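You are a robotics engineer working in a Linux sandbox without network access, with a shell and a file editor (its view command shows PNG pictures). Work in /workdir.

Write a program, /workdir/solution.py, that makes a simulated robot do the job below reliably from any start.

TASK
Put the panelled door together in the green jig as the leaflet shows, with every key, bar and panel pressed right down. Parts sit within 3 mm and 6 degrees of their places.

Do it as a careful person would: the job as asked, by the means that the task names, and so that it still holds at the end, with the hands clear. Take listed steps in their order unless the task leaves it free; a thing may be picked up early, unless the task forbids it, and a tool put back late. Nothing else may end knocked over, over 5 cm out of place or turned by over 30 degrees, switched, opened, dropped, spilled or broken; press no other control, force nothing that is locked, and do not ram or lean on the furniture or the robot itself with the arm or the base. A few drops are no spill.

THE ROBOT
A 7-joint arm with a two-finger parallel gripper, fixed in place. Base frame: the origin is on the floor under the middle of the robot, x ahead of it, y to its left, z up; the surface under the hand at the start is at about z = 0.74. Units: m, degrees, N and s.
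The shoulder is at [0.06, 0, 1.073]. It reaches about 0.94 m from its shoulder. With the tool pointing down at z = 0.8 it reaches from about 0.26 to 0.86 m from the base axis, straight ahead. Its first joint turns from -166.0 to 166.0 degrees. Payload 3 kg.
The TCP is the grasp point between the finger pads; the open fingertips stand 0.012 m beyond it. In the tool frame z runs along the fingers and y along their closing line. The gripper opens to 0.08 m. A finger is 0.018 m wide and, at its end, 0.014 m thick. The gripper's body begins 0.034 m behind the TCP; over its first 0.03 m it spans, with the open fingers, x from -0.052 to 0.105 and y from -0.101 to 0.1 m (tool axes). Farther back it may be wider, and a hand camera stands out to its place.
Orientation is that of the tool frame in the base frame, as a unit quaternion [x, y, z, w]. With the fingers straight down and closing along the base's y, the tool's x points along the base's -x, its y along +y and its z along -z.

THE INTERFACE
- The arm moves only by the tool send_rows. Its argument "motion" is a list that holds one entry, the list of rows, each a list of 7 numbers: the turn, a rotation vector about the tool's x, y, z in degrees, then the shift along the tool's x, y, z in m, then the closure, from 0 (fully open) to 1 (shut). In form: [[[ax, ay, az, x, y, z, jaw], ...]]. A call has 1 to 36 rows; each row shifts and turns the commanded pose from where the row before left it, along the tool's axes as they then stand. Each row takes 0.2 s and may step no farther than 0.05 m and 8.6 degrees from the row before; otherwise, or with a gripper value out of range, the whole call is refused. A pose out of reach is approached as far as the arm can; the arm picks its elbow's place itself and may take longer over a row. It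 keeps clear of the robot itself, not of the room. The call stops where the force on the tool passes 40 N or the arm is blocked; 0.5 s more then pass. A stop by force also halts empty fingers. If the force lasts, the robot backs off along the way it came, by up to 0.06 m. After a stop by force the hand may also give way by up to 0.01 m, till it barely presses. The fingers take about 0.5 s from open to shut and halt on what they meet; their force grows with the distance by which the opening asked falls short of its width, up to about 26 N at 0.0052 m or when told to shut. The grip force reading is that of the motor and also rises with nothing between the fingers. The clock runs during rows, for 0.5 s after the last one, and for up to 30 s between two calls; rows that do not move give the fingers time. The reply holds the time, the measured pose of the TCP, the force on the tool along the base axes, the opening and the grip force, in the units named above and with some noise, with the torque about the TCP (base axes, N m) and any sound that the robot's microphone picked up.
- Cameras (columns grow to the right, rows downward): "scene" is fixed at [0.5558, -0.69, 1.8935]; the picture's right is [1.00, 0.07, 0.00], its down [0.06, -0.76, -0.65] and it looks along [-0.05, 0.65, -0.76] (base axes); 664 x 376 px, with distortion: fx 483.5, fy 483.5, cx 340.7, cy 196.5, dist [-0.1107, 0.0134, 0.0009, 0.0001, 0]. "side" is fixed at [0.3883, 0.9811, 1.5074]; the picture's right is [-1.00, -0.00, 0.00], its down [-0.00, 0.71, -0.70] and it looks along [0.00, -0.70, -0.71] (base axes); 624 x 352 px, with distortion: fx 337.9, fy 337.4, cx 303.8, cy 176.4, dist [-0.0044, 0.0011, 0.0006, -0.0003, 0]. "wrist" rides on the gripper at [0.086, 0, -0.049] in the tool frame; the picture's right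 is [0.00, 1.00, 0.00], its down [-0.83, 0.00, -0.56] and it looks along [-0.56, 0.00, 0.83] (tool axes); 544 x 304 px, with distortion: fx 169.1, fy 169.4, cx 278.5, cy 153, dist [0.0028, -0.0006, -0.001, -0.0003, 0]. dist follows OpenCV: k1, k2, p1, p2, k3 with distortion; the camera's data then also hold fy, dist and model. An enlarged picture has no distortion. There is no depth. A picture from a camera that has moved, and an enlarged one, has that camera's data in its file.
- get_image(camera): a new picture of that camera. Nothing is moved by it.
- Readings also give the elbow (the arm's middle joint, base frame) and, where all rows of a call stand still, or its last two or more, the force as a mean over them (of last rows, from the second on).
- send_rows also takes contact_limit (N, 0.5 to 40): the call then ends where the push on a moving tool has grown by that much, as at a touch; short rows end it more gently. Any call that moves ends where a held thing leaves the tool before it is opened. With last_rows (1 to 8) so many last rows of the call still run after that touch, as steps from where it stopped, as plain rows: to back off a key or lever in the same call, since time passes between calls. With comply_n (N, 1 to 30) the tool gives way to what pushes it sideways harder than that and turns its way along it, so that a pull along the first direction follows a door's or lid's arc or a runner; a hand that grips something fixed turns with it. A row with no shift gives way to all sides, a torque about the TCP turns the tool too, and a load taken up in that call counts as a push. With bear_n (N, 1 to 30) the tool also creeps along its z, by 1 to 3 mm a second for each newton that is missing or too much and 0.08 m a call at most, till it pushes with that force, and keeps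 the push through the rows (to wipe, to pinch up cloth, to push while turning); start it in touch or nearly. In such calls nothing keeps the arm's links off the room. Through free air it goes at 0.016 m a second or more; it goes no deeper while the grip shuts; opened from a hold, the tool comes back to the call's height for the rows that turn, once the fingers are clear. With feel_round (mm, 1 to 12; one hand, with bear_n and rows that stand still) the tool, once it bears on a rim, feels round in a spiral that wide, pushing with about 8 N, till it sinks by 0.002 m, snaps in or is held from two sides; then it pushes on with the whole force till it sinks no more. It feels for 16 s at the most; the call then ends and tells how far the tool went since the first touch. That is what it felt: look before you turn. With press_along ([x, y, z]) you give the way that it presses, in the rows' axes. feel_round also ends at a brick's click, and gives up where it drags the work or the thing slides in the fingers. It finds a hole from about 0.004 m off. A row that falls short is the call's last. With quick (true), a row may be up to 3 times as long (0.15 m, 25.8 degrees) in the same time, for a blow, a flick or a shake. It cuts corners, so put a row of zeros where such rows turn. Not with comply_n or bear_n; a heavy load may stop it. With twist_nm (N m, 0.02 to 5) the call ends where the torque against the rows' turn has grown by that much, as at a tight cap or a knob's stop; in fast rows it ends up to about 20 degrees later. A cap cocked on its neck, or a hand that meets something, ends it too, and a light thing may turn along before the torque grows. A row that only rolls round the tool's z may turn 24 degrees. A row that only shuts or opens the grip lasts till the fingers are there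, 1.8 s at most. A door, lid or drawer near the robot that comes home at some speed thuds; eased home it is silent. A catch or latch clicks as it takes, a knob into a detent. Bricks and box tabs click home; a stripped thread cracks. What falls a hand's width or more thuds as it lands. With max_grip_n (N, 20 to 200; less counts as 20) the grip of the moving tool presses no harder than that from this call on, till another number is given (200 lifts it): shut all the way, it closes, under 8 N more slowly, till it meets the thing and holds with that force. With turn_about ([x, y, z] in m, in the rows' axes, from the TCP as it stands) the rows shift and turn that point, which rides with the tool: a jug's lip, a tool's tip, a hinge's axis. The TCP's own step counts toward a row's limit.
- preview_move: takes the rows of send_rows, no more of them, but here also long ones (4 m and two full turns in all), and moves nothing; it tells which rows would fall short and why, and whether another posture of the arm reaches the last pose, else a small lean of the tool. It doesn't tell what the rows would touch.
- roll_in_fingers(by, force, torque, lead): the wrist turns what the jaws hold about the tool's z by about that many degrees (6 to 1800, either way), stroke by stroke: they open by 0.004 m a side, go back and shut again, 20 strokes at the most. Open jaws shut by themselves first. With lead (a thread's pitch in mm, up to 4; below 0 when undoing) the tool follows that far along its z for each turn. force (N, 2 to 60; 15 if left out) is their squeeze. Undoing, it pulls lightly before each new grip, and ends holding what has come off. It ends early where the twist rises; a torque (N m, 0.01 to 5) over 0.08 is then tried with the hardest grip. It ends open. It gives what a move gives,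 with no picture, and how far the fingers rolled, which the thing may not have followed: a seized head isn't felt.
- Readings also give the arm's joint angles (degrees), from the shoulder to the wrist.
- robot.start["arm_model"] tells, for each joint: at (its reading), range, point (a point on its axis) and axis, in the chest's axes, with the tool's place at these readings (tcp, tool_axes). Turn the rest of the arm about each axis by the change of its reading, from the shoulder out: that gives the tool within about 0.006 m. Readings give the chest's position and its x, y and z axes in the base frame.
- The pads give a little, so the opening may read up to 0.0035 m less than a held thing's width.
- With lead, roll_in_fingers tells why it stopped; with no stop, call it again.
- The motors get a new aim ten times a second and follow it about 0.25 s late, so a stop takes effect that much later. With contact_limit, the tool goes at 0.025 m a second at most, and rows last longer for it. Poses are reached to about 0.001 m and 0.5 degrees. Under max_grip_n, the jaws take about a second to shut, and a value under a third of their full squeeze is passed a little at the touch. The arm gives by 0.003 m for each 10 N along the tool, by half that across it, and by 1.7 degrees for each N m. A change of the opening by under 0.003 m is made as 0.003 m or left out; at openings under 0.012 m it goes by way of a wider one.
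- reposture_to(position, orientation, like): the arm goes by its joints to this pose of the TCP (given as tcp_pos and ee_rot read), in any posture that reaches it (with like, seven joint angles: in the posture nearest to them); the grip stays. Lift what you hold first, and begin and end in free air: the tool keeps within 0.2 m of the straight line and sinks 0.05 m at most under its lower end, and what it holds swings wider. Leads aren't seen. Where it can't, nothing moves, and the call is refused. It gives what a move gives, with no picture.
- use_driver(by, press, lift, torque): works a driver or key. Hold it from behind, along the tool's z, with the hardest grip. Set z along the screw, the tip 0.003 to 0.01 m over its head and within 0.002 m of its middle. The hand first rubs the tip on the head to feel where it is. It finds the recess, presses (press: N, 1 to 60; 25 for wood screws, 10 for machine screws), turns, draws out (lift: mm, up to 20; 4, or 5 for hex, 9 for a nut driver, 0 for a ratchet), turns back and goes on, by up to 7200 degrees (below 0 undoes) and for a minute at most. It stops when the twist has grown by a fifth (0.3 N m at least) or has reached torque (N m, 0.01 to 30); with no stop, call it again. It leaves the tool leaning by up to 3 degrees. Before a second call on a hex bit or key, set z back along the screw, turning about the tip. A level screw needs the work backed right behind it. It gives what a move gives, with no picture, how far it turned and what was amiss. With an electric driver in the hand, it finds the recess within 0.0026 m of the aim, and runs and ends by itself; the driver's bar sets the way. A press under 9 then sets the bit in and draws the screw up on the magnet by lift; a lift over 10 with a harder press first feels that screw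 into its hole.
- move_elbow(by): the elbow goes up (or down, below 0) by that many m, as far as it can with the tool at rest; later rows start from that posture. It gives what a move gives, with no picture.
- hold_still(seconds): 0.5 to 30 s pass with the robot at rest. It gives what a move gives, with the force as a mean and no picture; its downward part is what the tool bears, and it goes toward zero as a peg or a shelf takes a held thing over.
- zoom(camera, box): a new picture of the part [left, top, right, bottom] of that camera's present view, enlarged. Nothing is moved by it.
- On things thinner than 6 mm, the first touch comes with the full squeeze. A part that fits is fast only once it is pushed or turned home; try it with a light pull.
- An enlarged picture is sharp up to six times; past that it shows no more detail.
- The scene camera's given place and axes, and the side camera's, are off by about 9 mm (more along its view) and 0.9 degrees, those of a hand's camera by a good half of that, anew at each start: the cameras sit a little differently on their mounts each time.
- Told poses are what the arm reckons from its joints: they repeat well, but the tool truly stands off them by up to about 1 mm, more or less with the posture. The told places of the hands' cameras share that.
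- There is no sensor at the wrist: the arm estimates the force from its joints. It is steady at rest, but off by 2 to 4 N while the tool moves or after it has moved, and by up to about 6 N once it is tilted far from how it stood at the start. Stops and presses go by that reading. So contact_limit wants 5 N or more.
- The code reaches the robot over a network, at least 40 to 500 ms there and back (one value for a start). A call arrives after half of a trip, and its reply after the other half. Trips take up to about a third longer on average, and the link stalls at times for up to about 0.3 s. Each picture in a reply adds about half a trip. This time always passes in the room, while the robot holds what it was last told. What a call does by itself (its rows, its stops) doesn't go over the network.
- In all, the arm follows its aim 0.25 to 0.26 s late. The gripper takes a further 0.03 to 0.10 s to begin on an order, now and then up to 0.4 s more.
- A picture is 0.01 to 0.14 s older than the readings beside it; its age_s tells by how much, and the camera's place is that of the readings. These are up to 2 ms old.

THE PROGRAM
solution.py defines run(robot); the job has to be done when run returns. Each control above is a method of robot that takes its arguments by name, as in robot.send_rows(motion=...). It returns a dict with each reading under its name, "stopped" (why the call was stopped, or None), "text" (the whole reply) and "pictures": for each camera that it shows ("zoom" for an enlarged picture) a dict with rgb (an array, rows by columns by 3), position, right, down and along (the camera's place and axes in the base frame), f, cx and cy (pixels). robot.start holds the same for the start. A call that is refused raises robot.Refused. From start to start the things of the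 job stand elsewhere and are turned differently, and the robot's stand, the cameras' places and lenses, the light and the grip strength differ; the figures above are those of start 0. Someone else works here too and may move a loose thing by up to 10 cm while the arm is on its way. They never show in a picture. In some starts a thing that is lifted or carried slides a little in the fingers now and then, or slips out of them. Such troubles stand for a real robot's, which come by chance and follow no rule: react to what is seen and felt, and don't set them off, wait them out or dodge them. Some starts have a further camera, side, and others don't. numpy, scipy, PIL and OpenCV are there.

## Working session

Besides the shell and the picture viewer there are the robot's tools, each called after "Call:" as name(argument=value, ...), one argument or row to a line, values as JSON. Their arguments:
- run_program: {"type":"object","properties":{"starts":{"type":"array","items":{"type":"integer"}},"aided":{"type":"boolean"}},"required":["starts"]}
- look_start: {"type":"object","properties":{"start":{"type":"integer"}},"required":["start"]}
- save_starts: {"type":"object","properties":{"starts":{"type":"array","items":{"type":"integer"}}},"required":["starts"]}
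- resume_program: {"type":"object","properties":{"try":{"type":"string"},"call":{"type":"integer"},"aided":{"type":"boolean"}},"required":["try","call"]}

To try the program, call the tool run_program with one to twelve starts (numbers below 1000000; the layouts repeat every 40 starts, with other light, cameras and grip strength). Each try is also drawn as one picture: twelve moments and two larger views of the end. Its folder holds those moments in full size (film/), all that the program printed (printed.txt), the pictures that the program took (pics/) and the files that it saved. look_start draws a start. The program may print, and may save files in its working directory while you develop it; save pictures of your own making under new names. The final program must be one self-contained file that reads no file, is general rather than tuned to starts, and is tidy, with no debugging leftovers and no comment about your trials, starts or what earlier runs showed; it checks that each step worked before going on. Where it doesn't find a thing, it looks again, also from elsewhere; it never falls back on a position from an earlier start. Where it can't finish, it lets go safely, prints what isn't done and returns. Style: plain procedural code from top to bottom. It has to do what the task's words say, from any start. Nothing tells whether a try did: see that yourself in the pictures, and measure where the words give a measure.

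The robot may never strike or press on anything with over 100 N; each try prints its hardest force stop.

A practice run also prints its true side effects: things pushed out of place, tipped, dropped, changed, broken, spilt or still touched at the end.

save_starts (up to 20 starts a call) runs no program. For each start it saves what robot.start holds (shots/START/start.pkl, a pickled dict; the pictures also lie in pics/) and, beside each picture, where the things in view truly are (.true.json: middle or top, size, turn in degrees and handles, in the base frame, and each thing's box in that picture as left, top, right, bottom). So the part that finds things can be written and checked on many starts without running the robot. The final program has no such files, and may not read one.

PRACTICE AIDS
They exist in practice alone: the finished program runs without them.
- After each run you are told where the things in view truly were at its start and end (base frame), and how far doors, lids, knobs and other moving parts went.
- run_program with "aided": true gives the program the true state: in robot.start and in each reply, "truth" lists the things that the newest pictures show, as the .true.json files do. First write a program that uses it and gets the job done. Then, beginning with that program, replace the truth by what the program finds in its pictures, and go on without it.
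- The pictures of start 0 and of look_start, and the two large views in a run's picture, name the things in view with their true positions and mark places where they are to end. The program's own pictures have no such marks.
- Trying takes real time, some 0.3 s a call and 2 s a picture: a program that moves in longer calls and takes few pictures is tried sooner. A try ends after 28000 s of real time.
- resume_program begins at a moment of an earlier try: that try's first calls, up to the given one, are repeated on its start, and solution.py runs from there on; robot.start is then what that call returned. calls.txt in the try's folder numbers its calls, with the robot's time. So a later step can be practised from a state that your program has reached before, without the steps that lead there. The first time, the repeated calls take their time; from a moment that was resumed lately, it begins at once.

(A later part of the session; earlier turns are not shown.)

```bash
cd /workdir; cat src/70_handle.py
```

```text
# ---------------------------------------------------------------- picking up and putting down

def steer(goal, heights, within=0.25):
    """Stops at one height after another over a goal, making up for how the tool stands off, till it is right over it."""
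    bias = np.zeros(4)
    for count, height in enumerate(heights):
        spot = lowered(goal, -height)
        if not move(pose(spot[:3, 3] + bias[:3], bias[3]) @ pose(-spot[:3, 3]) @ spot, 5, 2):
            return False
        error = np.r_[(arm['tool'] - spot)[:2, 3], 0, yaw_of(arm['tool'] @ inv(spot))]
        dbg('steer', error)  #dev
        if count and np.abs(error).max() < within:
            break
        bias -= 0.7 * error
    return True


def feel_down(by, limit, step, up=(0, 0, 1)):
    """Lowers the tool till it has gone so far or meets with so much force; tells whether it met it."""
    T = pose(-by * np.array(up)) @ arm['aim']
    send(rows_between(arm['aim'], T, step), contact_limit=limit)
    arm['aim'] = arm['tool'] if arm['stopped'] else T
    dbg('feel', by, 'short', arm['tool'][2, 3] - T[2, 3], arm['force'], str(arm['stopped'])[:40])  #dev
    return bool(arm['stopped'])


def pick_up(name, T, views, grip, width, play, others):
    """Takes a part by the grip after a last look; tells whether it is in the hand."""
    up = approach(T @ grip)
    fingertips = min(apply(S, model['corners'][0])[:, 2].min() for model, S in fingers_at(T @ grip, width))
    rise = corners_of(name, T)[:, 2].max() - fingertips + 8 if name in ('key', 'oak panel', 'walnut panel') else 19
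    jaws(width + 30)
    if not travel(raised(pose(rise * up) @ T @ grip)):
        return False
    view = take('wrist', box_of(name, T, 8), 5)
    T, _ = fit(views + [view], name, T, (1, 1, 1, 2, 2, 2), bodies_of(others))
    agreed = agreement([view], name, T, bodies_of(others))
    if agreed < 0.35:
        T = search([view], name, T, (3, 3, 0, 0, 0, 0), bodies_of(others), view['eye'])
        T, agreed = fit([view], name, T, (1, 1, 1, 1, 1, 1), bodies_of(others))
    dbg('last look', T[:3, 3], lean_of(T), agreed); dbg_draw(view, [(name, T)])  #dev
    if agreed < 0.25:
        return False
    flat = np.abs(box_of(name, levelled(name, T)) - box_of(name, T)).max() < 1
    T = levelled(name, T) if flat else T
    arm['jaw'] = 1 - (width + play) / 80
    if not steer(pose((rise - 4) * up) @ T @ grip, (3, 0)):
        return False
    feel_down(rise - 4, 8, 3, up)
    if arm['tool'][2, 3] < (T @ grip)[2, 3] + 6.5:
        jaws(0)
    dbg('grip', arm['opening'], untwist(inv(T @ grip) @ arm['tool']), arm['force'])  #dev
    skew = (yaw_of(grip @ pose(yaw=90)) + 45) % 90 - 45 if 'panel' in name else 0
    if arm['jaw'] < 1 or not -3.5 < arm['opening'] - width < 1.5 + abs(skew) / 2:
        let_go(width + play)
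        return False
    held = inv(arm['tool']) @ T @ pose(yaw=skew)
    arm['load'] = (name, pose((0, (inv(grip) - held)[1, 3], 0)) @ held)
    arm['width'] = width
    if flat and upright(T) and abs(T[2, 3] - MAT_HEIGHT) < 3:
        world['spots'].append(T[:3, 3])
    return True


def let_go(opening):
    if arm['load']:
        unload()
    jaws(opening)
    move(pose(15 * approach(arm['aim'])) @ arm['aim'], 5)


def look_at_load(points=(), others=()):
    """Finds out how the held part sits in the fingers now; gives the view, or None if the part isn't seen there."""
    if not arm['load']:
        return None
    name, held = arm['load']
    view = take('wrist', np.vstack([box_of(name, arm['tool'] @ held, 9), *points]), 5)
    T, tool, others = view['tool'] @ held, view['tool'], bodies_of(others)
    fits = []
    for spread, sigma in (((0, 0, 0, 0, 0, 0), (0.5, 0.5, 0.4, 0.5, 0.7, 0.7)), ((0, 0, 9, 0, 12, 0), (0.5, 0.5, 5, 0.5, 5, 0.7)),
                          ((7, 0, 9, 0, 12, 0), (5, 1, 5, 1, 5, 1))):
        fits.append(fit([view], name, search([view], name, T, spread, others, tool), sigma, others, tool, T))
    # One view tells little about distance, so a freer fit has to be clearly better.
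    found, agreed = fits[np.argmax([agreed for _, agreed in fits] - np.array([0, 0.12, 0.33]))]
    dbg('load', np.array([f[1] for f in fits]), untwist(inv(tool) @ found @ inv(held))); dbg_draw(view, [(name, found)])  #dev
    if agreed < 0.2:
        return None
    arm['load'] = (name, inv(tool) @ found)
    return view


def put_down(S):
    """Sets the held part down in a pose, by feel."""
    goal = S @ inv(arm['load'][1])
    if travel(raised(goal)) and arm['load']:
        look_at_load()
        name, held = arm['load']
        goal = lowered(goal, corners_of(name, goal @ held)[:, 2].min() - corners_of(name, S)[:, 2].min())
        if not feel_down(arm['aim'][2, 3] - goal[2, 3] - 5, 8, 5):
            feel_down(6.5, 6, 1.2)
        let_go(arm['width'] + 14)


def put_aside(others):
    """Frees the hand: the held part goes to a free spot, or else straight down."""
    name, held = arm['load']
    for S in resting_places(name, levelled(name, arm['tool'] @ held), others):
        if can_stand(S @ inv(held), arm['width'] + 14, others):
            put_down(S)
            break
    if arm['load']:
        feel_down(120, 7, 2.5)
        let_go(arm['width'] + 8)


# ---------------------------------------------------------------- putting in

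def roomiest(name, seat):
    """The pose near a seat that leaves a part the most room to its neighbours as they really sit."""
    if name in ('stile', 'rail'):
        return seat
    points = world['models'][name]['points']
    points = points[points[:, 2] < 6] + (0, 0, 2.5)
    points = points[np.min([distance(m, apply(inv(S) @ seat, points)) for m, S in bodies_of(world['placed'].values())], 0) < 2]

    def squeeze(x):
        moved = apply(seat @ pose((x[0], x[1], 0), x[2]), points)
        gaps = np.min([distance(m, apply(inv(S), moved)) for m, S in bodies_of(world['placed'].values())], 0)
        return np.r_[np.exp(-gaps), 0.3 * x]

    x = least_squares(squeeze, np.zeros(3), bounds=(-1, 1)).x
    dbg('roomiest', x)  #dev
    return seat @ pose((x[0], x[1], 0), x[2])


def line_up(name, seat):
    """Looks at the held part and the door under it; gives the pose of the seat as seen from here, or None."""
    target = world['jig'] @ seat
    view = look_at_load(box_of(name, target, 15), placed_parts())
    if view is None:
        return None
    load = bodies_of([(name, view['tool'] @ arm['load'][1])])
    C = correction([view], placed_parts(), target, (0.3, 0.3, 0.2, 0.03, 0.03, 0.06), load, reaches=(4, 3, 2))
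    dbg('door', untwist(inv(target) @ C @ target)); dbg_draw(view, [(name, load[0][1])] + [(n, C @ S) for n, S in placed_parts()])  #dev
    return C @ target


def rub(height, force, twist=0.0):
    """Bears on a part that sticks and works it in growing circles and twists, till the tool is down to a height."""
    angles = np.radians(np.arange(0, 361, 45))
    for size in (1.2, 1.8, 2.4):
        if arm['tool'][2, 3] > height:
            path = np.pad(size * np.c_[twist * np.sin(2 * angles), np.cos(angles) / 1000, np.sin(angles) / 1000], ((1, 1), (0, 0)))
            send([[0, 0, a, x, y, 0, arm['jaw']] for a, x, y in np.diff(path, axis=0)], bear_n=force)
            dbg('rub', size, force, arm['tool'][:3, 3] - arm['aim'][:3, 3], 'over', arm['tool'][2, 3] - height, arm['force'], arm['stopped'])  #dev
            arm['aim'] = arm['tool']


def lower_in(name, goal):
    """Takes the tool from just over a seat down towards its goal."""
    kit = KIT[name]
    # A rail starts a little outward, so that it slides down between the mitres.
    outward = pose(-1.3 * (goal @ arm['load'][1])[:3, 1] * (name == 'rail'))
    if not steer(lowered(outward @ goal, -kit['entry']), (4.5, 3, 2, 3, 2)):
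        return
    if name == 'rail' and not feel_down(arm['tool'][2, 3] - goal[2, 3] - 12.5, 8, 1.5):
        steer(goal, (12, 11.5, 11))
    lowest = goal[2, 3] + kit['short']
    if arm['load']:
        feel_down(arm['tool'][2, 3] - lowest, 10, 1.5)
    dbg('first', arm['tool'][2, 3] - goal[2, 3])  #dev
    if arm['load']:
        rub(lowest + 3, 8)
    dbg('left', arm['tool'][2, 3] - goal[2, 3], untwist(inv(goal) @ arm['tool']))  #dev


def entered(name, T, S):
    """Whether a part is far enough in its seat to be pressed home. One end of a bar will do: drawn out, it would lift the frame."""
    off = box_of(name, T) - box_of(name, S)
    dbg('off', np.abs(off).max(0))  #dev
    sunk = KIT[name]['entry'] - off[:, 2]
    return np.abs(off[::2, :2]).max() < 3 and (sunk.max() > 1 if 'bar' in name else sunk.min() > 4.5)


def put_in(name, seat):
    """Lowers the held part into its seat and lets go of it there; tells whether it went in."""
    kit = KIT[name]
    for _ in range(3):
        roomy = roomiest(name, seat)
        target = world['jig'] @ roomy
        if not arm['load'] or not travel(raised(target @ inv(arm['load'][1]))) or not look_at_load():
            return False
        if not move(lowered(target @ inv(arm['load'][1]), -kit['entry'] - 6), 5, 2):
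            return False
        target = line_up(name, roomy)
        if target is None:
            return False
        lower_in(name, target @ inv(arm['load'][1]))
        view = look_at_load(box_of(name, target, 5), placed_parts())
        if not arm['load']:
            return False
        if entered(name, (view or arm)['tool'] @ arm['load'][1], target):
            if 'panel' in name:
                # The fingers open over the frame; within a cell they would wedge and lift it.
                move(lowered(arm['aim'], min(arm['aim'][2, 3] - world['jig'][2, 3] - 33.5, 0)), 2)
            let_go(kit['width'] + 6)
            return True
        move(lowered(arm['aim'], -kit['entry'] - 4), 4)
        check_door()
    return False


def press_at(spot, headings, spread, push, slack):
    """Works the fingertips, so far apart, down to within some slack of a spot; gives how high over it they stay."""
    spot = spot + (0, 0, 12)
    top = next((hand(spot, h) for h in headings if can_stand(hand(spot, h), spread, [])), None)
    if top is None or not travel(raised(top, 6)):
        return np.inf
    jaws(spread)
    if arm['opening'] > spread + 2:
        let_go(min(arm['opening'] + 10, 80))
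        return np.inf
    if not feel_down(arm['tool'][2, 3] - spot[2] - 3, 7, 2):
        feel_down(9, 6, 0.7)
    dbg('touch', arm['tool'][2, 3] - spot[2])  #dev
    # The force grows in stages, so that a tight part slides in rather than snaps.
    for force in range(8, push + 1, 7):
        if push > 8:
            send(still(3), bear_n=force)
        dbg('bear', force, arm['tool'][2, 3] - spot[2], arm['force'], arm['stopped'])  #dev
        arm['aim'] = arm['tool']  #dev
        rub(spot[2] + slack, force, spread / 40)
    proud, arm['aim'] = arm['tool'][2, 3] - spot[2], arm['tool']
    move(raised(top, 6 + push / 2), 10)
    dbg('press', proud)  #dev
    return proud


def press(name, seat):
    """Presses a part down in its seat; tells whether it sits right down."""
    T, kit = world['jig'] @ seat, KIT[name]
    bearing = bearing_of(T[:3, 3])
    if 'bar' in name:
        spread, headings = 80, sorted(yaw_of(T) + np.array([90, -90]), key=lambda h: -np.cos(np.radians(h - bearing - 30)))
    else:
        spread, headings = 0, np.r_[yaw_of(arm['aim'] @ turn((0, 180, 0))), bearing + np.array([0, 90, -90, 180])]
    # Heights by touch differ a little from those by sight, alike for all parts.
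    usual = np.median(world['touches']) if world['touches'] else 0.4
    end, _, top = world['models'][name]['high']
    proud = press_at(apply(T, (0, 0, top + usual)), headings, spread, kit['push'], 1.2)
    if not -3.5 < proud < 2:
        return False
    world['touches'].append(usual + proud)
    # A tight bar can roll the frame up instead of going home, so it is pressed again with one fingertip holding the frame flat.
    holds = (end - 26, 26 - end) if 'bar' in name else ()
    return all([press_at(apply(T, (x, 0, top + usual + proud)), headings, spread, kit['push'] + 7, 0.3) < 0.8 for x in holds])


def check_door():
    """Looks at the door and notes where the jig, which may slide, and the parts in it stand now."""
    J = world['jig']
    view = view_of(J[:3, 3], box_of('jig', J, 8), itertools.product((230, 270), yaw_of(J) + np.array([90, -90]), (8, 18)))
    if view is None:
        return
    load = bodies_of([(arm['load'][0], view['tool'] @ arm['load'][1])] if arm['load'] else [])
    for spread in ((5, 5, 0, 0, 0, 1.5), (30, 30, 0, 0, 0, 8)):
        T = search([view], 'jig', J, spread, bodies_of(placed_parts()[1:]) + load, step=1.5)
        parts = bodies_of((name, T @ seat) for name, seat in world['placed'].values())
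        T, agreed = fit([view], 'jig', T, (3, 3, 0.01, 0.001, 0.001, 1), parts + load, reaches=(3, 2))
        dbg('jig', agreed, untwist(inv(J) @ T)[[0, 1, 5]])  #dev
        if agreed > (0.4 if load else 0.6):
            world['jig'] = T
            break
    seen = []  #dev
    for step, (name, seat) in world['placed'].items():
        others = bodies_of([('jig', world['jig'])] + [(n, world['jig'] @ S) for n, S in world['placed'].values() if S is not seat])
        drawn = pose(STEPS[step][1], 45 * round(yaw_of(seat) / 45))
        T, agreed = fit([view], name, world['jig'] @ drawn, (0.5, 0.5, 0.01, 0.01, 0.01, 0.5), others + load, reaches=(3, 2))
        world['placed'][step] = (name, inv(world['jig']) @ T if agreed > 0.3 else drawn)
        seen.append(agreed)  #dev
    dbg('parts', np.array(seen)); dbg_draw(view, placed_parts())  #dev
```

```bash
cd /workdir; cat src/65_plan.py src/30_arm.py
```

```text
# ---------------------------------------------------------------- choosing grips

def lowered(T, by):
    return pose((0, 0, -by)) @ T


def corners_of(name, T):
    return apply(T, np.vstack(world['models'][name]['corners']))


def levelled(name, T):
    """A part's pose turned, about its centre, the least way that lays it flat on one of its faces."""
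    k = np.abs(T[2, :3]).argmax()
    axis = np.cross(np.eye(3)[k] * np.sign(T[2, k]), T[2, :3])
    return about_centre(name, T, unit(axis) * np.degrees(np.arcsin(np.linalg.norm(axis))))


def upright(T):
    return lean_of(T) < 40


def approach(tool):
    """The steepest way up on which the open fingers slide along what is between them."""
    return unit(np.array([0, 0, 1]) - tool[:3, 1] * tool[2, 1])


def room_round(tool, opening, parts):
    """How near the hand and its fingers come to any of the parts."""
    hand_bodies = [(world['models']['hand'], tool)] + fingers_at(tool, opening)
    points = [apply(T, np.vstack([model['points'], model['core']])) for model, T in bodies_of(parts)]
    points = np.vstack(points + [np.zeros((1, 3))])
    points = points[np.linalg.norm(points - tool[:3, 3], axis=1) < 200]
    return min(distance(model, apply(inv(T), points)).min(initial=99) for model, T in hand_bodies)


def can_stand(tool, opening, parts):
    """Whether the arm reaches a pose, with the hand clear of the table, the leaflet and the parts."""
    return (corners_of('hand', tool)[:, 2].min() > MAT_HEIGHT + 2 and off_leaflet(swept_points(tool, opening), 8)
            and posture(tool) is not None and room_round(tool, opening, parts) > 0.3)


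def plan_fitting(name, T, seat, others):
    """A grip (the tool in the part's frame) that serves both where the part lies and in its seat.

    Gives the grip, the width between the fingers, the play beside them and the seat, or None."""
    kit = KIT[name]
    for play in (10, 5) if upright(T) else ():
        plans = []
        for (x, y, heading), flip in itertools.product(kit['grips'], (0, 180)):
            grip = hand((x, y, kit['tips'] + 12), heading + flip)
            if can_stand(T @ grip, kit['width'] + play, others):
                for yaw in range(0, 360, kit['symmetry']):
                    put = world['jig'] @ seat @ pose((0, 0, max(kit['short'], 0)), yaw) @ grip
                    if can_stand(put, kit['width'] + 4, placed_parts()):
                        rolls = posture(T @ grip)[6] + 30, posture(put)[6] + 30
                        cost = np.abs(rolls).max() + 0.3 * np.ptp(rolls) + 9 * abs(x) + x
                        plans.append((cost, grip, kit['width'], play, seat @ pose(yaw=yaw)))
        if plans:
            return min(plans, key=lambda plan: plan[0])[1:]
    return None


def lifting_grips(name, T, tilts):
    """Grips, with their widths, by which a part can be lifted however it lies; tilted ones lean on the side away from the camera."""
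    model, kit = world['models'][name], KIT[name]
    size = model['high'] - model['low']
    widths = {0: kit['width'], 1: kit['width']} if 'panel' in name else {k: size[k] for k in range(3) if size[k] < 45}
    for tilt, (k, width), sign in itertools.product(tilts, widths.items(), (1, -1)):
        if abs(T[2, k]) < 0.6:
            frame = pose(centre_of(name, T))
            frame[:3, 1] = sign * T[:3, k]
            frame[:3, 2] = approach(frame)
            frame[:3, 0] = np.cross(frame[:3, 1], frame[:3, 2])
            x, _, z = apply(inv(frame), corners_of(name, T)).T
            tips = max(z.min() + 2.5, z.max() - size[2] + kit['tips'])
            lift = 12 * np.cos(np.radians(tilt)) + 9.5 * np.sin(np.radians(abs(tilt)))
            shift = min(0.7 * x.max(), 9) * (tilt > 30)
            yield inv(T) @ frame @ hand((shift, 0, tips + lift), 0, tilt), width


def tipping_grips(name, T, others):
    """Grips from which a turn of the hand raises a fallen part's top end."""
    for grip, width in lifting_grips(name, T, (46, 42)):
        if (T[2, 2] < -0.7 or grip[2, 2] < -0.4) and can_stand(T @ grip, width + 8, others):
            yield grip, width


def resting_places(name, T, others):
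    """Poses of the same lean as T on spots where other parts lay before, and that are free now."""
    spots = sorted(world['spots'], key=lambda spot: abs(np.linalg.norm(spot[:2] - arm['model']['shoulder']) - 540)
                   + 0.2 * np.linalg.norm(spot - T[:3, 3]))
    reach = world['models'][name]['high'][0] + 30
    for spot in spots:
        if all(distance(model, apply(inv(S), spot + (0, 0, 8))) > reach for model, S in bodies_of(others)):
            for yaw in (0, 45, -45, 90, -90, 135, -135, 180):
                S = pose(yaw=yaw) @ T
                yield pose(spot - (*centre_of(name, S)[:2], corners_of(name, S)[:, 2].min())) @ S


def plan_shifting(name, T, seat, others):
    """A move that stands up a fallen part, or lays a part where it is handier.

    Gives the grip, the width between the fingers, the play beside them and the part's next pose, or None."""
    flat = levelled(name, T)
    for grip, width in tipping_grips(name, T, others) if not upright(T) else ():
        for angle in (84, 78, 72):
            for S in resting_places(name, flat @ grip @ turn((0, -angle, 0)) @ inv(grip), others):
                if can_stand(S @ grip, width + 14, others):
                    return grip, width, 8, S
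    handy = (S for S in itertools.islice(resting_places(name, flat, others), 64)
             if (plan_fitting(name, S, seat, others) if upright(S) else any(tipping_grips(name, S, others))))
    places = list(itertools.islice(handy, 16))
    # A panel that is too far off to be gripped square is gripped askew, and turns between the fingers.
    for skew, play in [(0, 8), (0, 4)] + [(skew, 22) for skew in (10, -10, 20, -20, 30, -30) if 'panel' in name]:
        for grip, width in lifting_grips(name, T, (0, 15, -15, 25, 35, 41, 46)):
            askew = pose(yaw=skew) @ grip
            for S in places if can_stand(T @ askew, width + play, others) else ():
                if can_stand(S @ grip, width + 14, others):
                    return askew, width, play, S
    return None

# ---------------------------------------------------------------- the arm

def note(reply):
    """Keeps the readings of a reply."""
    T = np.eye(4)
    T[:3, :3] = Rotation.from_quat(reply['ee_rot']).as_matrix()
    T[:3, 3] = np.array(reply['tcp_pos']) * 1000
    arm.update(tool=T, joints=np.array(reply['joint angles']), opening=reply['opening'] * 1000,
               force=np.array(reply['contact_force']), stopped=reply['stopped'])
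    arm['text'] = reply['text']  #dev
    if arm['load'] and arm['opening'] < arm['width'] - 5:
        dbg('LOST', arm['load'][0], (inv(world['jig']) @ arm['tool'] @ arm['load'][1])[:3, 3])  #dev
        unload()


def unload():
    """Notes where the held part has left the fingers."""
    arm['left'], arm['load'] = arm['tool'] @ arm['load'][1], None


def hand(at, yaw, tilt=0.0):
    """The tool pointing down, with its camera looking along yaw; a tilt makes it look more steeply."""
    return pose(at, yaw) @ turn((0, 180 + tilt, 0))


def forward(joints):
    """The tool's pose and its Jacobian (per radian) at these joint angles."""
    model = arm['model']
    turns = Rotation.from_rotvec(model['axis'] * (joints - model['at'])[:, None], degrees=True).as_matrix()
    R, t, axes, points = np.eye(3), model['chest'], [], []
    for Q, axis, point in zip(turns, model['axis'], model['point']):
        axes.append(R @ axis)
        points.append(R @ point + t)
        R, t = R @ Q, t + R @ (point - Q @ point)
    T = np.eye(4)
    T[:3, :3], T[:3, 3] = R @ model['tool_axes'], R @ model['tcp'] + t
    return T, np.hstack([np.cross(axes, T[:3, 3] - points), axes]).T


def solve_joints(T, joints, fixed):
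    """Joint angles near these, with one of them kept fixed, that give a tool pose; None if there are none."""
    free, scale = np.arange(7) != fixed, np.array([1, 1, 1, 300, 300, 300])
    for _ in range(25):
        now, jacobian = forward(joints)
        error = scale * np.r_[T[:3, 3] - now[:3, 3], Rotation.from_matrix(T[:3, :3] @ now[:3, :3].T).as_rotvec()]
        if np.linalg.norm(error) < 0.3:
            return joints
        J = jacobian[:, free] * scale[:, None]
        step = np.degrees(np.linalg.solve(J.T @ J + 30 * np.eye(6), J.T @ error))
        joints[free] += step * min(1, 25 / np.abs(step).max())
    return None


def posture(T):
    """Joint angles that reach a tool pose, or None. The elbow is upright; only for near poses may the forearm roll."""
    bearing, (low, high) = bearing_of(T[:3, 3]), arm['model']['range'].T
    roll = bearing - np.degrees(np.arctan2(-T[0, 1], T[1, 1]))
    seeds = [((0, 15, 0, 115, 0, 55, 0), 2)]
    if np.linalg.norm(T[:2, 3] - 200 * T[:2, 2] - arm['model']['shoulder']) < 350:
        seeds += [((-0.15 * a, 20, 0.25 * a, 155, a, -14, -0.9 * a), 4) for a in (145, -145, 155, -155, 125, -125)]
    for seed, fixed in seeds:
        joints = np.array(seed, float)
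        joints[0] += bearing
        joints[6] = (joints[6] + roll + 225) % 360 - 225
        joints = solve_joints(T, joints, fixed)
        if joints is not None and (joints > low + 4).all() and (joints < high - 4).all() and joints[3] > 33:
            return joints
    return None


def bearing_of(point):
    """The heading from the shoulder to a point."""
    return np.degrees(np.arctan2(*(point[:2] - arm['model']['shoulder'])[::-1]))


def rows_between(start, end, step):
    """Rows that take the tool along a straight line."""
    move = untwist(inv(start) @ end)
    count = int(max(1, np.ceil(np.linalg.norm(move[:3]) / step), np.ceil(np.linalg.norm(move[3:]) / 6)))
    return [[*(move[3:] / count), *(turn(-move[3:] * k / count)[:3, :3] @ move[:3] / count / 1000), arm['jaw']]
            for k in range(count)]


def send(rows, **options):
    for first in range(0, len(rows), 36):
        motion = [[[float(v) for v in row] for row in rows[first:first + 36]]]
        note(arm['robot'].send_rows(motion=motion, **options))
        if arm['stopped']:
            break


def still(count):
    return [[0, 0, 0, 0, 0, 0, arm['jaw']]] * count


def move(T, step=25.0, rest=0):
    """Takes the tool straight to a pose and rests for some rows; tells whether it got there."""
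    send(rows_between(arm['aim'], T, step) + still(rest))
    arrived = not arm['stopped'] and np.linalg.norm(arm['tool'][:3, 3] - T[:3, 3]) < 3
    arm['aim'] = T if arrived else arm['tool']
    return arrived


def jaws(opening):
    arm['jaw'] = 1 - opening / 80
    send(still(1))


def swing(T, joints, splits=2):
    """Takes the arm by its joints to a pose, in shorter swings if need be; tells whether it got there."""
    try:
        note(arm['robot'].reposture_to(position=(T[:3, 3] / 1000).tolist(), like=joints.tolist(),
                                       orientation=Rotation.from_matrix(T[:3, :3]).as_quat().tolist()))
    except arm['robot'].Refused:
        halfway = (arm['joints'] + joints) / 2
        return splits > 0 and swing(forward(halfway)[0], halfway, splits - 1) and swing(T, joints, splits - 1)
    arrived = not arm['stopped'] and np.linalg.norm(arm['tool'][:3, 3] - T[:3, 3]) < 3
    arm['aim'] = T if arrived else arm['tool']
    return arrived


def wake(robot):
    start = robot.start
    model = start['arm_model']
    arm.update(robot=robot, jaw=0.0, load=None, width=0.0, offset=np.zeros(3), model={
        'at': np.array(model['at']), 'range': np.array(model['range']), 'axis': unit(np.array(model['axis'])),
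        'point': np.array(model['point']) * 1000, 'tcp': np.array(model['tcp']) * 1000,
        'tool_axes': np.array(model['tool_axes']).T, 'chest': np.array(start['chest position']) * 1000})
    arm['model']['shoulder'] = (arm['model']['chest'] + arm['model']['point'][0])[:2]
    note(start)
    arm['aim'] = arm['tool']
    arm['mount'] = arm['told mount'] = inv(arm['tool']) @ told_pose(start['pictures']['wrist'])
```

```bash
cd /workdir; cat src/60_find.py src/45_travel.py; cat build.sh resume.sh
```

```text
# ---------------------------------------------------------------- finding the loose parts

def placed_parts():
    return [('jig', world['jig'])] + [(name, world['jig'] @ seat) for name, seat in world['placed'].values()]


def fixed_parts():
    return placed_parts() + [('leaflet', world['leaflet'])]


def tint(view, name):
    """A picture in which the part's wood is brighter than table and mats."""
    return np.log(cv2.GaussianBlur(view['image'], (0, 0), 0.8) + 8) @ np.float32(KIT[name]['tint'])


def table_area(view, ground):
    """Which points of a plan view lie within the blue table top."""
    pixels = project(view, ground)
    r, g, b = np.log(sample(cv2.blur(view['image'], (5, 5)), pixels) + 8).transpose(2, 0, 1)
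    seen = in_picture(view, pixels, 2)
    cool = cv2.erode(np.uint8(seen & (r - b < min(np.percentile((r - b)[seen], 10) + 0.15, 0.15))), np.ones((3, 3)))
    area = np.zeros(seen.shape, np.uint8)
    if cool.any():
        cv2.fillConvexPoly(area, cv2.convexHull(cv2.findNonZero(cool)), 1)
    return seen & (cv2.dilate(area, np.ones((5, 5))) > 0)


def candidates(view, name, middle, known):
    """Level poses at which a view's colours suggest a part, best first, with their contrast."""
    model, step = world['models'][name], 2.0
    height = KIT[name]['face']
    ground = grid(pose((*middle[:2], MAT_HEIGHT + height)), 320, step)
    local = grid(np.eye(4), step * (model['high'][0] // step + 12), step, height - 0.1)
    body = inside(model, local)
    ring = cv2.dilate(np.uint8(body), np.ones((9, 9))) - cv2.dilate(np.uint8(body), np.ones((3, 3)))
    yaws = range(0, KIT[name]['symmetry'], int(np.clip(300 / model['high'][0], 2, 15)))
    score, yaws = best_matches(sample(tint(view, name), project(view, ground)),
                               np.float32(body / body.sum() - ring / ring.sum()), yaws)
    peaks = (score == cv2.dilate(score, np.ones((7, 7)))) & (score > 0.2) & table_area(view, ground)
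    spots, score, yaws = ground[peaks], score[peaks], yaws[peaks]
    free = ~hidden(spots, view['eye'][:3, 3], bodies_of(known) + view['fingers'])
    return [(pose(spots[k] - (0, 0, height), yaws[k]), score[k]) for k in np.argsort(-score) if free[k]]


def overlaps(name, T, parts):
    core = apply(T, world['models'][name]['core'])
    return any(inside(m, apply(inv(S), core)).mean() > 0.15 for m, S in bodies_of(parts)
               if np.linalg.norm(S[:3, 3] - T[:3, 3]) < m['high'][0] + world['models'][name]['high'][0] + 50)


def parts_in(view, names, middle):
    """The loose parts of these kinds that a wide view shows."""
    found = []
    for name in names:
        missing = KIT[name]['count'] - sum(n == name for n, _ in placed_parts())
        known, tried, rated = fixed_parts() + found, [(n, T) for n, T in world['absent'] if n == name], []
        for T, contrast in candidates(view, name, middle, known) if missing else []:
            if len(rated) > missing + 3 or overlaps(name, T, known + tried):
                continue
            agreed = 1.0
            if name != 'key':
                turns = (0, 180) if KIT[name]['symmetry'] == 360 else (0,)
                spread = (10 + 0.16 * world['models'][name]['high'][0], 7, 0, 0, 0, 3)
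                starts = [search([view], name, T @ pose(yaw=a), spread, step=1.3) for a in turns]
                T, agreed = max((fit([view], name, S, (3, 3, 3, 3, 2, 3), bodies_of(known), reaches=(3, 2)) for S in starts),
                                key=lambda f: f[1])
            tried.append((name, T))
            rated.append((agreed, contrast, T))
        rated.sort(key=lambda r: -r[0] * r[1])
        if rated: dbg('rated', name, ' '.join('%.2f/%.2f' % r[:2] for r in rated))  #dev
        for agreed, contrast, T in rated:
            if missing and np.greater((agreed, contrast), KIT[name]['glimpse']).all() and not overlaps(name, T, fixed_parts() + found):
                found.append((name, T))
                missing -= 1
    return found


def survey(name, near=None):
    """Looks over the table, from one place after another, till a part of this kind shows; first round a point, if given."""
    left = name in ('stile', 'rail', 'key')
    side, kinds = (-1, list(KIT)[:3]) if left else (1, list(KIT)[3:])
    spots = [(360 * side, -10), (450 * side, 70), (280 * side, -110), (0, 0), (-360 * side, -10)]
    for middle in [near] * (near is not None) + [apply(world['jig'], (x, y, 0)) for x, y in spots]:
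        heading = bearing_of(middle)
        view = view_of(middle, grid(pose(middle, yaw_of(world['jig'])), 210, 420).reshape(-1, 3),
                       itertools.product((430, 390), (heading, heading + 180), (5, 15, 25, 35)))
        if view:
            found = parts_in(view, kinds, middle)
            dbg_draw(view, found)  #dev
            found.sort(key=lambda part: np.linalg.norm(part[1][:2, 3] - (0 if near is None else near[:2])))
            world['loose'] = found + [(n, T) for n, T in world['loose'] if n not in kinds]
            if any(n == name for n, _ in found):
                return
    world['absent'] = []


def settled(name, T):
    """Where a part that is let go in this pose comes to rest, unless it topples."""
    points, below = world['models'][name]['points'], bodies_of(placed_parts())
    while apply(T, points)[:, 2].min() > MAT_HEIGHT + 1 and not any(
            inside(model, apply(inv(S) @ T, points), -1).any() for model, S in below):
        T = lowered(T, 2)
    return T


def about_centre(name, T, degrees):
    """A pose turned about the part's centre, by a rotation vector in its own frame."""
    centre = centre_of(name, np.eye(4))
    return T @ pose(centre) @ turn(degrees) @ pose(-centre)


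def best_pose(views, name, guess, others):
    """The pose near a guess that explains the views best, however the part lies, and how well it does."""
    size = world['models'][name]['high'][0]
    spread = np.array([14, 14, 16, 0, 0, np.clip(400 / size, 4, 15)])
    starts = [[guess]]
    if name == 'key':
        level = pose(centre_of(name, guess)) @ pose(-centre_of(name, np.eye(4)))
        starts += [[about_centre(name, level @ pose(yaw=yaw), lie) for yaw in range(0, 180, 30)]
                   for lie in ((0, 0, 0), (90, 0, 0), (0, 90, 0))]

    def refined(T, spread, step):
        frame = pose(centre_of(name, T), yaw_of(T))
        T = search(views, name, T, spread, others, frame, step)
        T = search(views, name, T, np.minimum(spread, (2, 2, 2, 5, 60 / size, 60 / size)), others, frame, step / 2)
        T, agreed = fit(views, name, T, (3, 3, 3, 5, 5, 5), others)
        return T, agreed * (corners_of(name, T)[:, 2].min() > TABLE_HEIGHT - 3.5 and not overlaps(name, T, placed_parts()))

    fits = []
    for group in starts:
        fits = sorted(fits + [refined(T, spread, 6) for T in group], key=lambda f: -f[1])
        if fits[0][1] > 0.66:
            return fits[0]
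    leaning = (*spread[:3] / 2, 30, np.clip(1200 / size, 10, 30), spread[5])
    for T in [guess] * (name != 'key') + [T for T, _ in fits[:4]]:
        fits = sorted(fits + [refined(T, leaning, 6)], key=lambda f: -f[1])
        if fits[0][1] > 0.66:
            break
    return fits[0]


def close_views(name, T, turns):
    """Views of a part from near by, from headings that are turned so far off the arm's own."""
    centre = centre_of(name, T)
    away = 130 + 0.7 * world['models'][name]['high'][0]
    views = [view_of(centre, box_of(name, T, 24),
                     itertools.product((away, away + 40), bearing_of(centre) + turned * np.array([1, 4, 2.5, 0]), (25, 12, 35, 45, 55)))
             for turned in turns]
    return [view for view in views if view]


def examine(name, guess, others):
    """The exact pose of a part that lies near the guess, and the views that show it; None if it isn't there."""
    for turns in ((-35, 35), (50, -20)):
        views = close_views(name, guess, turns)
        if not views:
            return None
        T, agreed = best_pose(views, name, guess, bodies_of(others))
        dbg('examine', name, T[:3, 3], lean_of(T), agreed, 'moved', np.linalg.norm(centre_of(name, T) - centre_of(name, guess)))  #dev
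        for view in views: dbg_draw(view, [(name, T)])  #dev
        if agreed < 0.3 or agreed > KIT[name]['sure'] + 0.12 and np.linalg.norm(centre_of(name, T) - centre_of(name, guess)) < 8:
            break
        guess = T
    if name == 'key' and world['spots'] and not upright(T):
        # A key's two ends look alike; one that has toppled off the mat lies with its top outward.
        outward = unit(centre_of(name, T) - np.mean(world['spots'], 0))
        T = T if T[:3, 2] @ (outward + (0, 0, 2)) > 0 else about_centre(name, T, (180, 0, 0))
    return (T, views) if agreed > KIT[name]['sure'] else None


def locate(name):
    """Finds a loose part of a kind and takes it off the list; gives its exact pose and close views of it, or None."""
    near = None
    for _ in range(4):
        if not any(n == name for n, _ in world['loose']):
            survey(name, near)
        part = next((p for p in world['loose'] if p[0] == name), None)
        if part is None:
            return None
        world['loose'] = [p for p in world['loose'] if p is not part]
        found = examine(*part, placed_parts() + world['loose'])
        if found:
            return found
        world['absent'] += [part] * (near is not None)
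        near, world['loose'] = np.r_[part[1][:2, 3], MAT_HEIGHT], []
    return None


# ---------------------------------------------------------------- moving about

def swept_points(tool, opening=None, load=None):
    """Points on the hand, its fingers and what it holds."""
    bodies = [(world['models']['hand'], tool)] + fingers_at(tool, arm['opening'] if opening is None else opening)
    if load:
        bodies.append((world['models'][load[0]], tool @ load[1]))
    return np.vstack([apply(T, np.vstack([model['points'][::3]] + model['corners'])) for model, T in bodies])


def off_leaflet(points, margin):
    x, y, z = apply(inv(world['leaflet']), points).T
    return not ((np.abs(x) < 211 + margin) & (y < 300 + margin) & (z < margin)).any()


def raised(T, extra=0.0):
    """The pose lifted till the hand and its load are over everything on the table."""
    lowest = swept_points(T, load=arm['load'])[:, 2].min()
    return pose((0, 0, max(0.0, CLEAR_HEIGHT + extra - lowest))) @ T


def free_way(postures):
    """Whether the arm can go by its joints from each posture to the next, clear of the parts and the leaflet."""
    for a, b in zip(postures, postures[1:]):
        for share in np.linspace(0, 1, 3 + int(np.abs(b - a).max() / 5))[1:]:
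            points = swept_points(forward(a + share * (b - a))[0], load=arm['load'])
            if points[:, 2].min() < CLEAR_HEIGHT - 6 or not off_leaflet(points, 6):
                return False
    return True


def ways_to(end):
    """The stops (pose and posture) of some ways to a pose: direct, in an arch, and round the leaflet."""
    last, front = (end, posture(end)), end.copy()
    yield [last]
    arch = (arm['joints'] + last[1]) / 2 - (0, 10, 0, 0, 0, 0, 0)
    yield [(forward(arch)[0], arch), last]
    front[:2, 3] = apply(world['jig'], (0, -50, 0))[:2]
    if posture(front) is not None:
        yield [(front, posture(front)), last]


def travel(T):
    """Takes the tool up, across and down to a pose; tells whether it got there."""
    for extra in (0, 12, 30, 70):
        start, end = raised(arm['aim'], extra), raised(T, extra)
        if posture(end) is None:
            continue
        if start[2, 3] > arm['aim'][2, 3] + 1 and not move(start, 12) and arm['stopped']:
            return False
        for stops in ways_to(end):
            if free_way([arm['joints']] + [joints for _, joints in stops]):
                return all(swing(*stop) for stop in stops) and (end[2, 3] < T[2, 3] + 0.5 or move(T, 10))
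    return False


def viewpoint(target, away, heading, slant):
    """The tool pose at which the camera has the target in the clear part of its picture, slant off the vertical."""
    tool = hand((0, 0, 0), heading)
    sight = apply(arm['mount'], unit(np.array([0, -0.2, 1])) * away) - arm['mount'][:3, 3]
    tool = hand((0, 0, 0), heading, np.degrees(np.arctan2(-sight[0], sight[2])) - slant)
    return pose(target - apply(tool, arm['mount'][:3, 3] + sight)) @ tool


def view_of(target, points, stands, most=4.0):
    """A view from the first of the stands (distance, heading, slant) that the arm can take, or None."""
    for stand in stands:
        T = viewpoint(np.array(target), *stand)
        joints = posture(T)
        if joints is not None and abs(joints[2]) < 1 and np.allclose(raised(T), T) and travel(T):
            return take('wrist', points, most)
    return None
#!/bin/bash
cd /workdir
if [ "$1" = final ]; then cat src/*.py | grep -v '#dev$' > solution.py; else cat src/*.py $1 dev/tail_dbg.py > solution.py; fi
python -c "import ast;ast.parse(open('solution.py').read())"; wc -l solution.py
#!/bin/bash
# usage: resume.sh TRY CALL [python statement]
cd /workdir
printf "\n\ndef run(robot):\n    resume(robot, '$1', $2)\n    ${3:-assemble()}\n" > /tmp/tail_resume.py
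./build.sh /tmp/tail_resume.py
```

```bash
cd /workdir; ls runs/039_start42; grep -n "=====" runs/039_start42/dbg.txt; awk '/===== 7/{f=1} f' runs/039_start42/dbg.txt | cut -c1-170 | head -150
```

```text
calls.txt
dbg.pkl
dbg.txt
film
film.png
pics
printed.txt
solution.py
2:13|v6 ===== 0 stile
35:49|v14 ===== 1 stile
67:85|v21 ===== 2 rail
100:122|v28 ===== 3 rail
139:165|v35 ===== 4 key
173:205|v42 ===== 5 key
231:289|v61 ===== 6 key
276:352|v79 ===== 7 key
352|v79 ===== 7 key
352|v79 -- call 348
356|v81 examine key [201.1 384.8 749.7] 0.20 0.68 moved 2.96
356|v81 off [197.61 167.75  10.11]
356|v81 plan fit [  0.     0.    26.5  127.28 127.28  -0.  ] (24, 10)
359|v82 last look [201.93 384.39 749.1 ] 0.07 0.77
360|v82 steer [-0.23 -0.46  0.    0.15]
361|v82 steer [-0.03 -0.36  0.    0.15]
362|v82 feel 14.61 short 0.20 [-0.9 -2.4  2.4] None
363|v82 grip 23.20 [ 0.28  0.03 -0.4   0.26 -0.02 -0.15] [-0.3 -2.2  2.2]
363|v82 roomiest [ 0.02  0.11 -0.46]
366|v83 load [0.65 0.69 0.69] [ 0.17  0.24  0.38 -0.09  0.1   0.08]
368|v84 load [0.57 0.57 0.57] [ 0.05 -0.05  0.    0.02  0.43  0.02]
368|v84 door [-0.24 -0.14  0.02 -0.   -0.   -0.01]
369|v84 steer [ 0.23  0.06  0.   -0.17]
370|v84 steer [ 0.13 -0.14  0.   -0.17]
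371|v84 feel 17.43 short 14.05 [-1.8 -3.5  2.4] stopped in row 5: the force on the tool 
371|v84 first 12.63
372|v84 rub 1.20 8 [-0.1  0.  -0.1] over 10.53 [-2.9 -4.9  8.9] None
373|v84 rub 1.80 8 [ 0.4 -0.3  0. ] over 10.53 [-4.1 -3.1  8.4] None
374|v84 rub 2.40 8 [ 0.3 -0.6  0.2] over 10.73 [-1.1 -3.6  7.4] None
374|v84 left 12.73 [ -0.87  -1.08 -12.71  -0.06  -0.18  -0.17]
375|v85 load [0.64 0.64 0.64] [-0.1   0.05 -0.1  -0.01  0.25  0.02]
375|v85 off [ 0.95  0.76 13.03]
379|v86 jig 0.89 [ 0.03  0.13 -0.01]
379|v86 parts [0.76 0.81 0.77 0.73 0.47 0.67 0.43]
379|v86 roomiest [ 0.3  -0.21  0.78]
381|v87 load [0.68 0.69 0.69] [-0.19  0.04  0.12 -0.09 -0.09  0.17]
383|v88 load [0.59 0.59 0.59] [ 0.02 -0.04  0.01 -0.04  0.29  0.11]
383|v88 door [-0.12 -0.22  0.02 -0.   -0.    0.  ]
384|v88 steer [-0.04  0.01  0.   -0.22]
385|v88 steer [-0.04  0.11  0.   -0.22]
386|v88 feel 16.80 short 13.49 [-1.4 -2.3  0.2] stopped in row 7: the force on the tool 
386|v88 first 12.70
387|v88 rub 1.20 8 [ 1.  -0.3 -0.2] over 10.50 [-1.8 -3.1  8. ] None
388|v88 rub 1.80 8 [ 0.  -0.2  0. ] over 10.50 [-3.9 -3.5  8.4] None
389|v88 rub 2.40 8 [-0.6  0.3  0.2] over 10.70 [-3.2 -3.8  9.4] None
389|v88 left 12.70 [ -0.37  -0.29 -12.69   0.03  -0.08  -0.24]
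390|v89 load [0.59 0.62 0.62] [-0.04  0.01 -0.22  0.    0.52 -0.03]
390|v89 off [ 0.6  0.1 12.9]
394|v90 jig 0.89 [-0.08  0.13  0.03]
394|v90 parts [0.76 0.81 0.78 0.69 0.51 0.62 0.54]
394|v90 roomiest [ 0.13 -0.41  0.51]
396|v91 load [0.69 0.69 0.7 ] [-0.1   0.02  0.08 -0.09  0.24  0.17]
398|v92 load [0.6 0.6 0.6] [ 0.03 -0.06 -0.02 -0.03  0.32  0.08]
398|v92 door [ 0.01  0.03 -0.02 -0.   -0.   -0.  ]
399|v92 steer [ 0.21  0.07  0.   -0.31]
400|v92 steer [ 0.11 -0.13  0.    0.26]
401|v92 steer [ 0.01 -0.03  0.    0.26]
402|v92 steer [ 0.11 -0.03  0.   -0.31]
403|v92 steer [-0.19 -0.23  0.    0.26]
404|v92 feel 16.20 short 13.90 [-2.  -3.8  1.6] stopped in row 5: the force on the tool 
404|v92 first 12.70
405|v92 rub 1.20 8 [ 0.3  0.6 -0.1] over 10.60 [-1.2 -5.   8.7] None
406|v92 rub 1.80 8 [-0.2 -0.4  0.1] over 10.70 [-2.9 -4.6  8. ] None
407|v92 rub 2.40 8 [ 0.1  0.  -0.1] over 10.60 [-4.  -5.1  9.1] None
407|v92 left 12.60 [ -0.36  -0.16 -12.59  -0.1   -0.03  -0.25]
408|v93 load [0.58 0.59 0.59] [-0.01  0.01 -0.14 -0.02  0.41 -0.  ]
408|v93 off [ 0.24  0.64 12.86]
412|v94 jig 0.90 [ 0.05  0.06 -0.03]
412|v94 parts [0.77 0.85 0.77 0.7  0.5  0.65 0.55]
414|v95 load [0.67 0.68 0.68] [-0.18  0.02  0.12 -0.01 -0.1   0.05]
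415|v95 feel 38.51 short 0.20 [-2.2 -2.4  0.5] None
416|v95 feel 6.50 short 1.50 [-2.7 -2.2  1.2] stopped in row 6: the force on the tool 
418|v95 -- call 414
423|v97 examine key [353.53 411.46 747.93] 2.79 0.57 moved 1.17
427|v99 examine key [352.56 410.73 749.96] 0.34 0.64 moved 2.16
427|v99 off [ 45.59 192.61   9.87]
427|v99 plan fit [  0.     0.    26.5  127.28 127.28  -0.  ] (24, 10)
430|v100 last look [353.29 410.33 748.98] 0.02 0.80
431|v100 steer [-0.02  0.21  0.   -0.04]
432|v100 steer [ 0.18  0.11  0.   -0.04]
433|v100 feel 14.68 short 0.12 [-1.2 -2.8  1.2] None
434|v100 grip 23.20 [ 0.08  0.05 -0.32  0.11  0.04  0.14] [-1.2 -3.   1.5]
434|v100 roomiest [ 0.11 -0.33  0.29]
437|v101 load [0.67 0.68 0.68] [-0.03  0.19  0.19 -0.13  0.14  0.22]
439|v102 load [0.57 0.56 0.57] [ 0.04 -0.05 -0.02 -0.01  0.39  0.12]
439|v102 door [-0.04 -0.04 -0.   -0.   -0.   -0.01]
440|v102 steer [ 0.06  0.06  0.   -0.06]
441|v102 steer [ 0.06 -0.04  0.   -0.06]
442|v102 feel 16.96 short 13.81 [-1.  -2.6  1.2] stopped in row 6: the force on the tool 
442|v102 first 12.86
443|v102 rub 1.20 8 [-0.1  0.  -0.2] over 10.66 [-3.5 -2.9  9.5] None
444|v102 rub 1.80 8 [ 0.2 -0.4  0. ] over 10.66 [-2.5 -2.1  7.4] None
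445|v102 rub 2.40 8 [-1.2 -1.9 -1.1] over 9.56 [-3.7 -7.7  8.9] None
445|v102 left 11.56 [  0.6   -2.4  -11.55   0.25   0.11   0.18]
446|v103 load [0.6  0.61 0.61] [-0.06 -0.   -0.14 -0.04  0.27  0.08]
446|v103 off [ 0.65  2.19 11.59]
450|v104 jig 0.88 [-0.07 -0.04  0.01]
450|v104 parts [0.78 0.78 0.79 0.68 0.47 0.66 0.6 ]
450|v104 roomiest [ 0.33 -0.01  0.45]
452|v105 load [0.68 0.68 0.69] [-0.18  0.05  0.12 -0.04 -0.15  0.11]
454|v106 load [0.55 0.55 0.55] [ 0.04 -0.04 -0.02 -0.01  0.32  0.07]
454|v106 door [-0.37 -0.31  0.04 -0.   -0.   -0.02]
455|v106 steer [-0.5   0.07  0.   -0.13]
456|v106 steer [ 0.4   0.27  0.   -0.13]
457|v106 steer [-0.7   0.17  0.   -0.13]
458|v106 steer [ 0.4  -0.73  0.    0.32]
459|v106 steer [ 0.6   0.37  0.   -0.13]
460|v106 feel 15.66 short 13.32 [-0.3 -1.2  0.4] stopped in row 6: the force on the tool 
460|v106 first 12.66
461|v106 rub 1.20 8 [ 0.3  0.1 -0.2] over 10.46 [ 0.2 -2.3  8.6] None
462|v106 rub 1.80 8 [-0.1 -0.3  0. ] over 10.46 [-1.7 -3.1  8.6] None
463|v106 rub 2.40 8 [-0.2 -0.5  0.1] over 10.56 [-2.1 -2.9  9.1] None
463|v106 left 12.56 [ -0.4   -0.4  -12.55  -0.18  -0.26   0.14]
464|v107 load [0.61 0.61 0.62] [ 0.02 -0.   -0.15  0.05  0.41 -0.03]
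464|v107 off [ 0.42  0.22 12.7 ]
468|v108 jig 0.90 [-0.08  0.05 -0.  ]
468|v108 parts [0.78 0.76 0.77 0.72 0.5  0.69 0.45]
468|v108 roomiest [ 0.32 -0.23  0.97]
470|v109 load [0.69 0.69 0.69] [-0.15  0.06  0.09 -0.04 -0.05  0.1 ]
472|v110 load [0.53 0.53 0.53] [ 0.06 -0.05 -0.02 -0.01  0.31  0.06]
472|v110 door [-0.08 -0.28  0.03 -0.   -0.   -0.01]
473|v110 steer [-0.5 -0.4  0.  -0.1]
474|v110 steer [-0.1  0.9  0.  -0.1]
475|v110 steer [-0.  -0.2  0.  -0.1]
476|v110 feel 16.24 short 13.88 [-3.7 -3.2  7.4] stopped in row 5: the force on the tool 
476|v110 first 12.64
477|v110 rub 1.20 8 [ 0.1 -0.2 -0.1] over 10.54 [-3.4 -3.8  9.8] None
478|v110 rub 1.80 8 [-0.3  0.2  0.1] over 10.64 [-2.6 -3.9  8.8] None
479|v110 rub 2.40 8 [-0.2 -0.7 -0.3] over 10.34 [-1.4 -3.8  8.5] None
479|v110 left 12.34 [ -0.23  -0.96 -12.33  -0.06  -0.05  -0.24]
480|v111 load [0.61 0.62 0.62] [-0.01 -0.   -0.17  0.    0.34  0.01]
480|v111 off [ 0.38  0.39 12.63]
484|v112 jig 0.89 [ 0.06  0.09 -0.04]
484|v112 parts [0.77 0.75 0.77 0.69 0.49 0.68 0.46]
486|v113 load [0.67 0.67 0.67] [-0.14  0.04  0.1  -0.03 -0.12  0.08]
487|v113 feel 37.90 short 0.41 [-0.9 -2.   2.2] None
488|v113 feel 6.50 short 0.71 [-0.9 -1.2  3.6] None
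490|v113 -- call 486
495|v115 examine key [353.8  411.47 747.39] 2.74 0.57 moved 1.31
495|v115 off [ 44.93 193.01  12.82]
495|v115 plan fit [  0.     0.    26.5  127.28 127.28  -0.  ] (24, 10)
498|v116 last look [354.06 410.56 748.93] 0.63 0.75
499|v116 steer [-0.26 -0.26  0.   -0.05]
500|v116 steer [-0.36  0.74  0.   -0.05]
501|v116 feel 15.50 short -0.33 [-3.2 -1.3  0.8] None
502|v116 grip 23.20 [-0.13 -0.04  0.13  0.11  0.04  0.05] [-3.2 -1.3  0.8]
502|v116 roomiest [ 0.23 -0.23  0.78]
505|v117 load [0.68 0.68 0.68] [ 0.36  0.2   0.42 -0.14  0.23  0.19]
507|v118 load [0.58 0.58 0.58] [ 0.09 -0.02 -0.05 -0.01  0.41  0.08]
507|v118 door [-0.34 -0.16  0.01 -0.   -0.   -0.01]
508|v118 steer [-0.03 -0.41  0.    0.14]
509|v118 steer [-0.13  0.59  0.    0.14]
510|v118 steer [-0.03 -0.51  0.   -0.32]
511|v118 steer [-0.03  0.59  0.   -0.32]
512|v118 steer [-0.03 -0.61  0.    0.14]
513|v118 feel 15.77 short 13.55 [-2.2 -1.4  0.5] stopped in row 4: the force on the tool 
513|v118 first 12.77
514|v118 rub 1.20 8 [ 0.4  1.1 -0.3] over 10.47 [-1.9 -2.6  7.7] None
```

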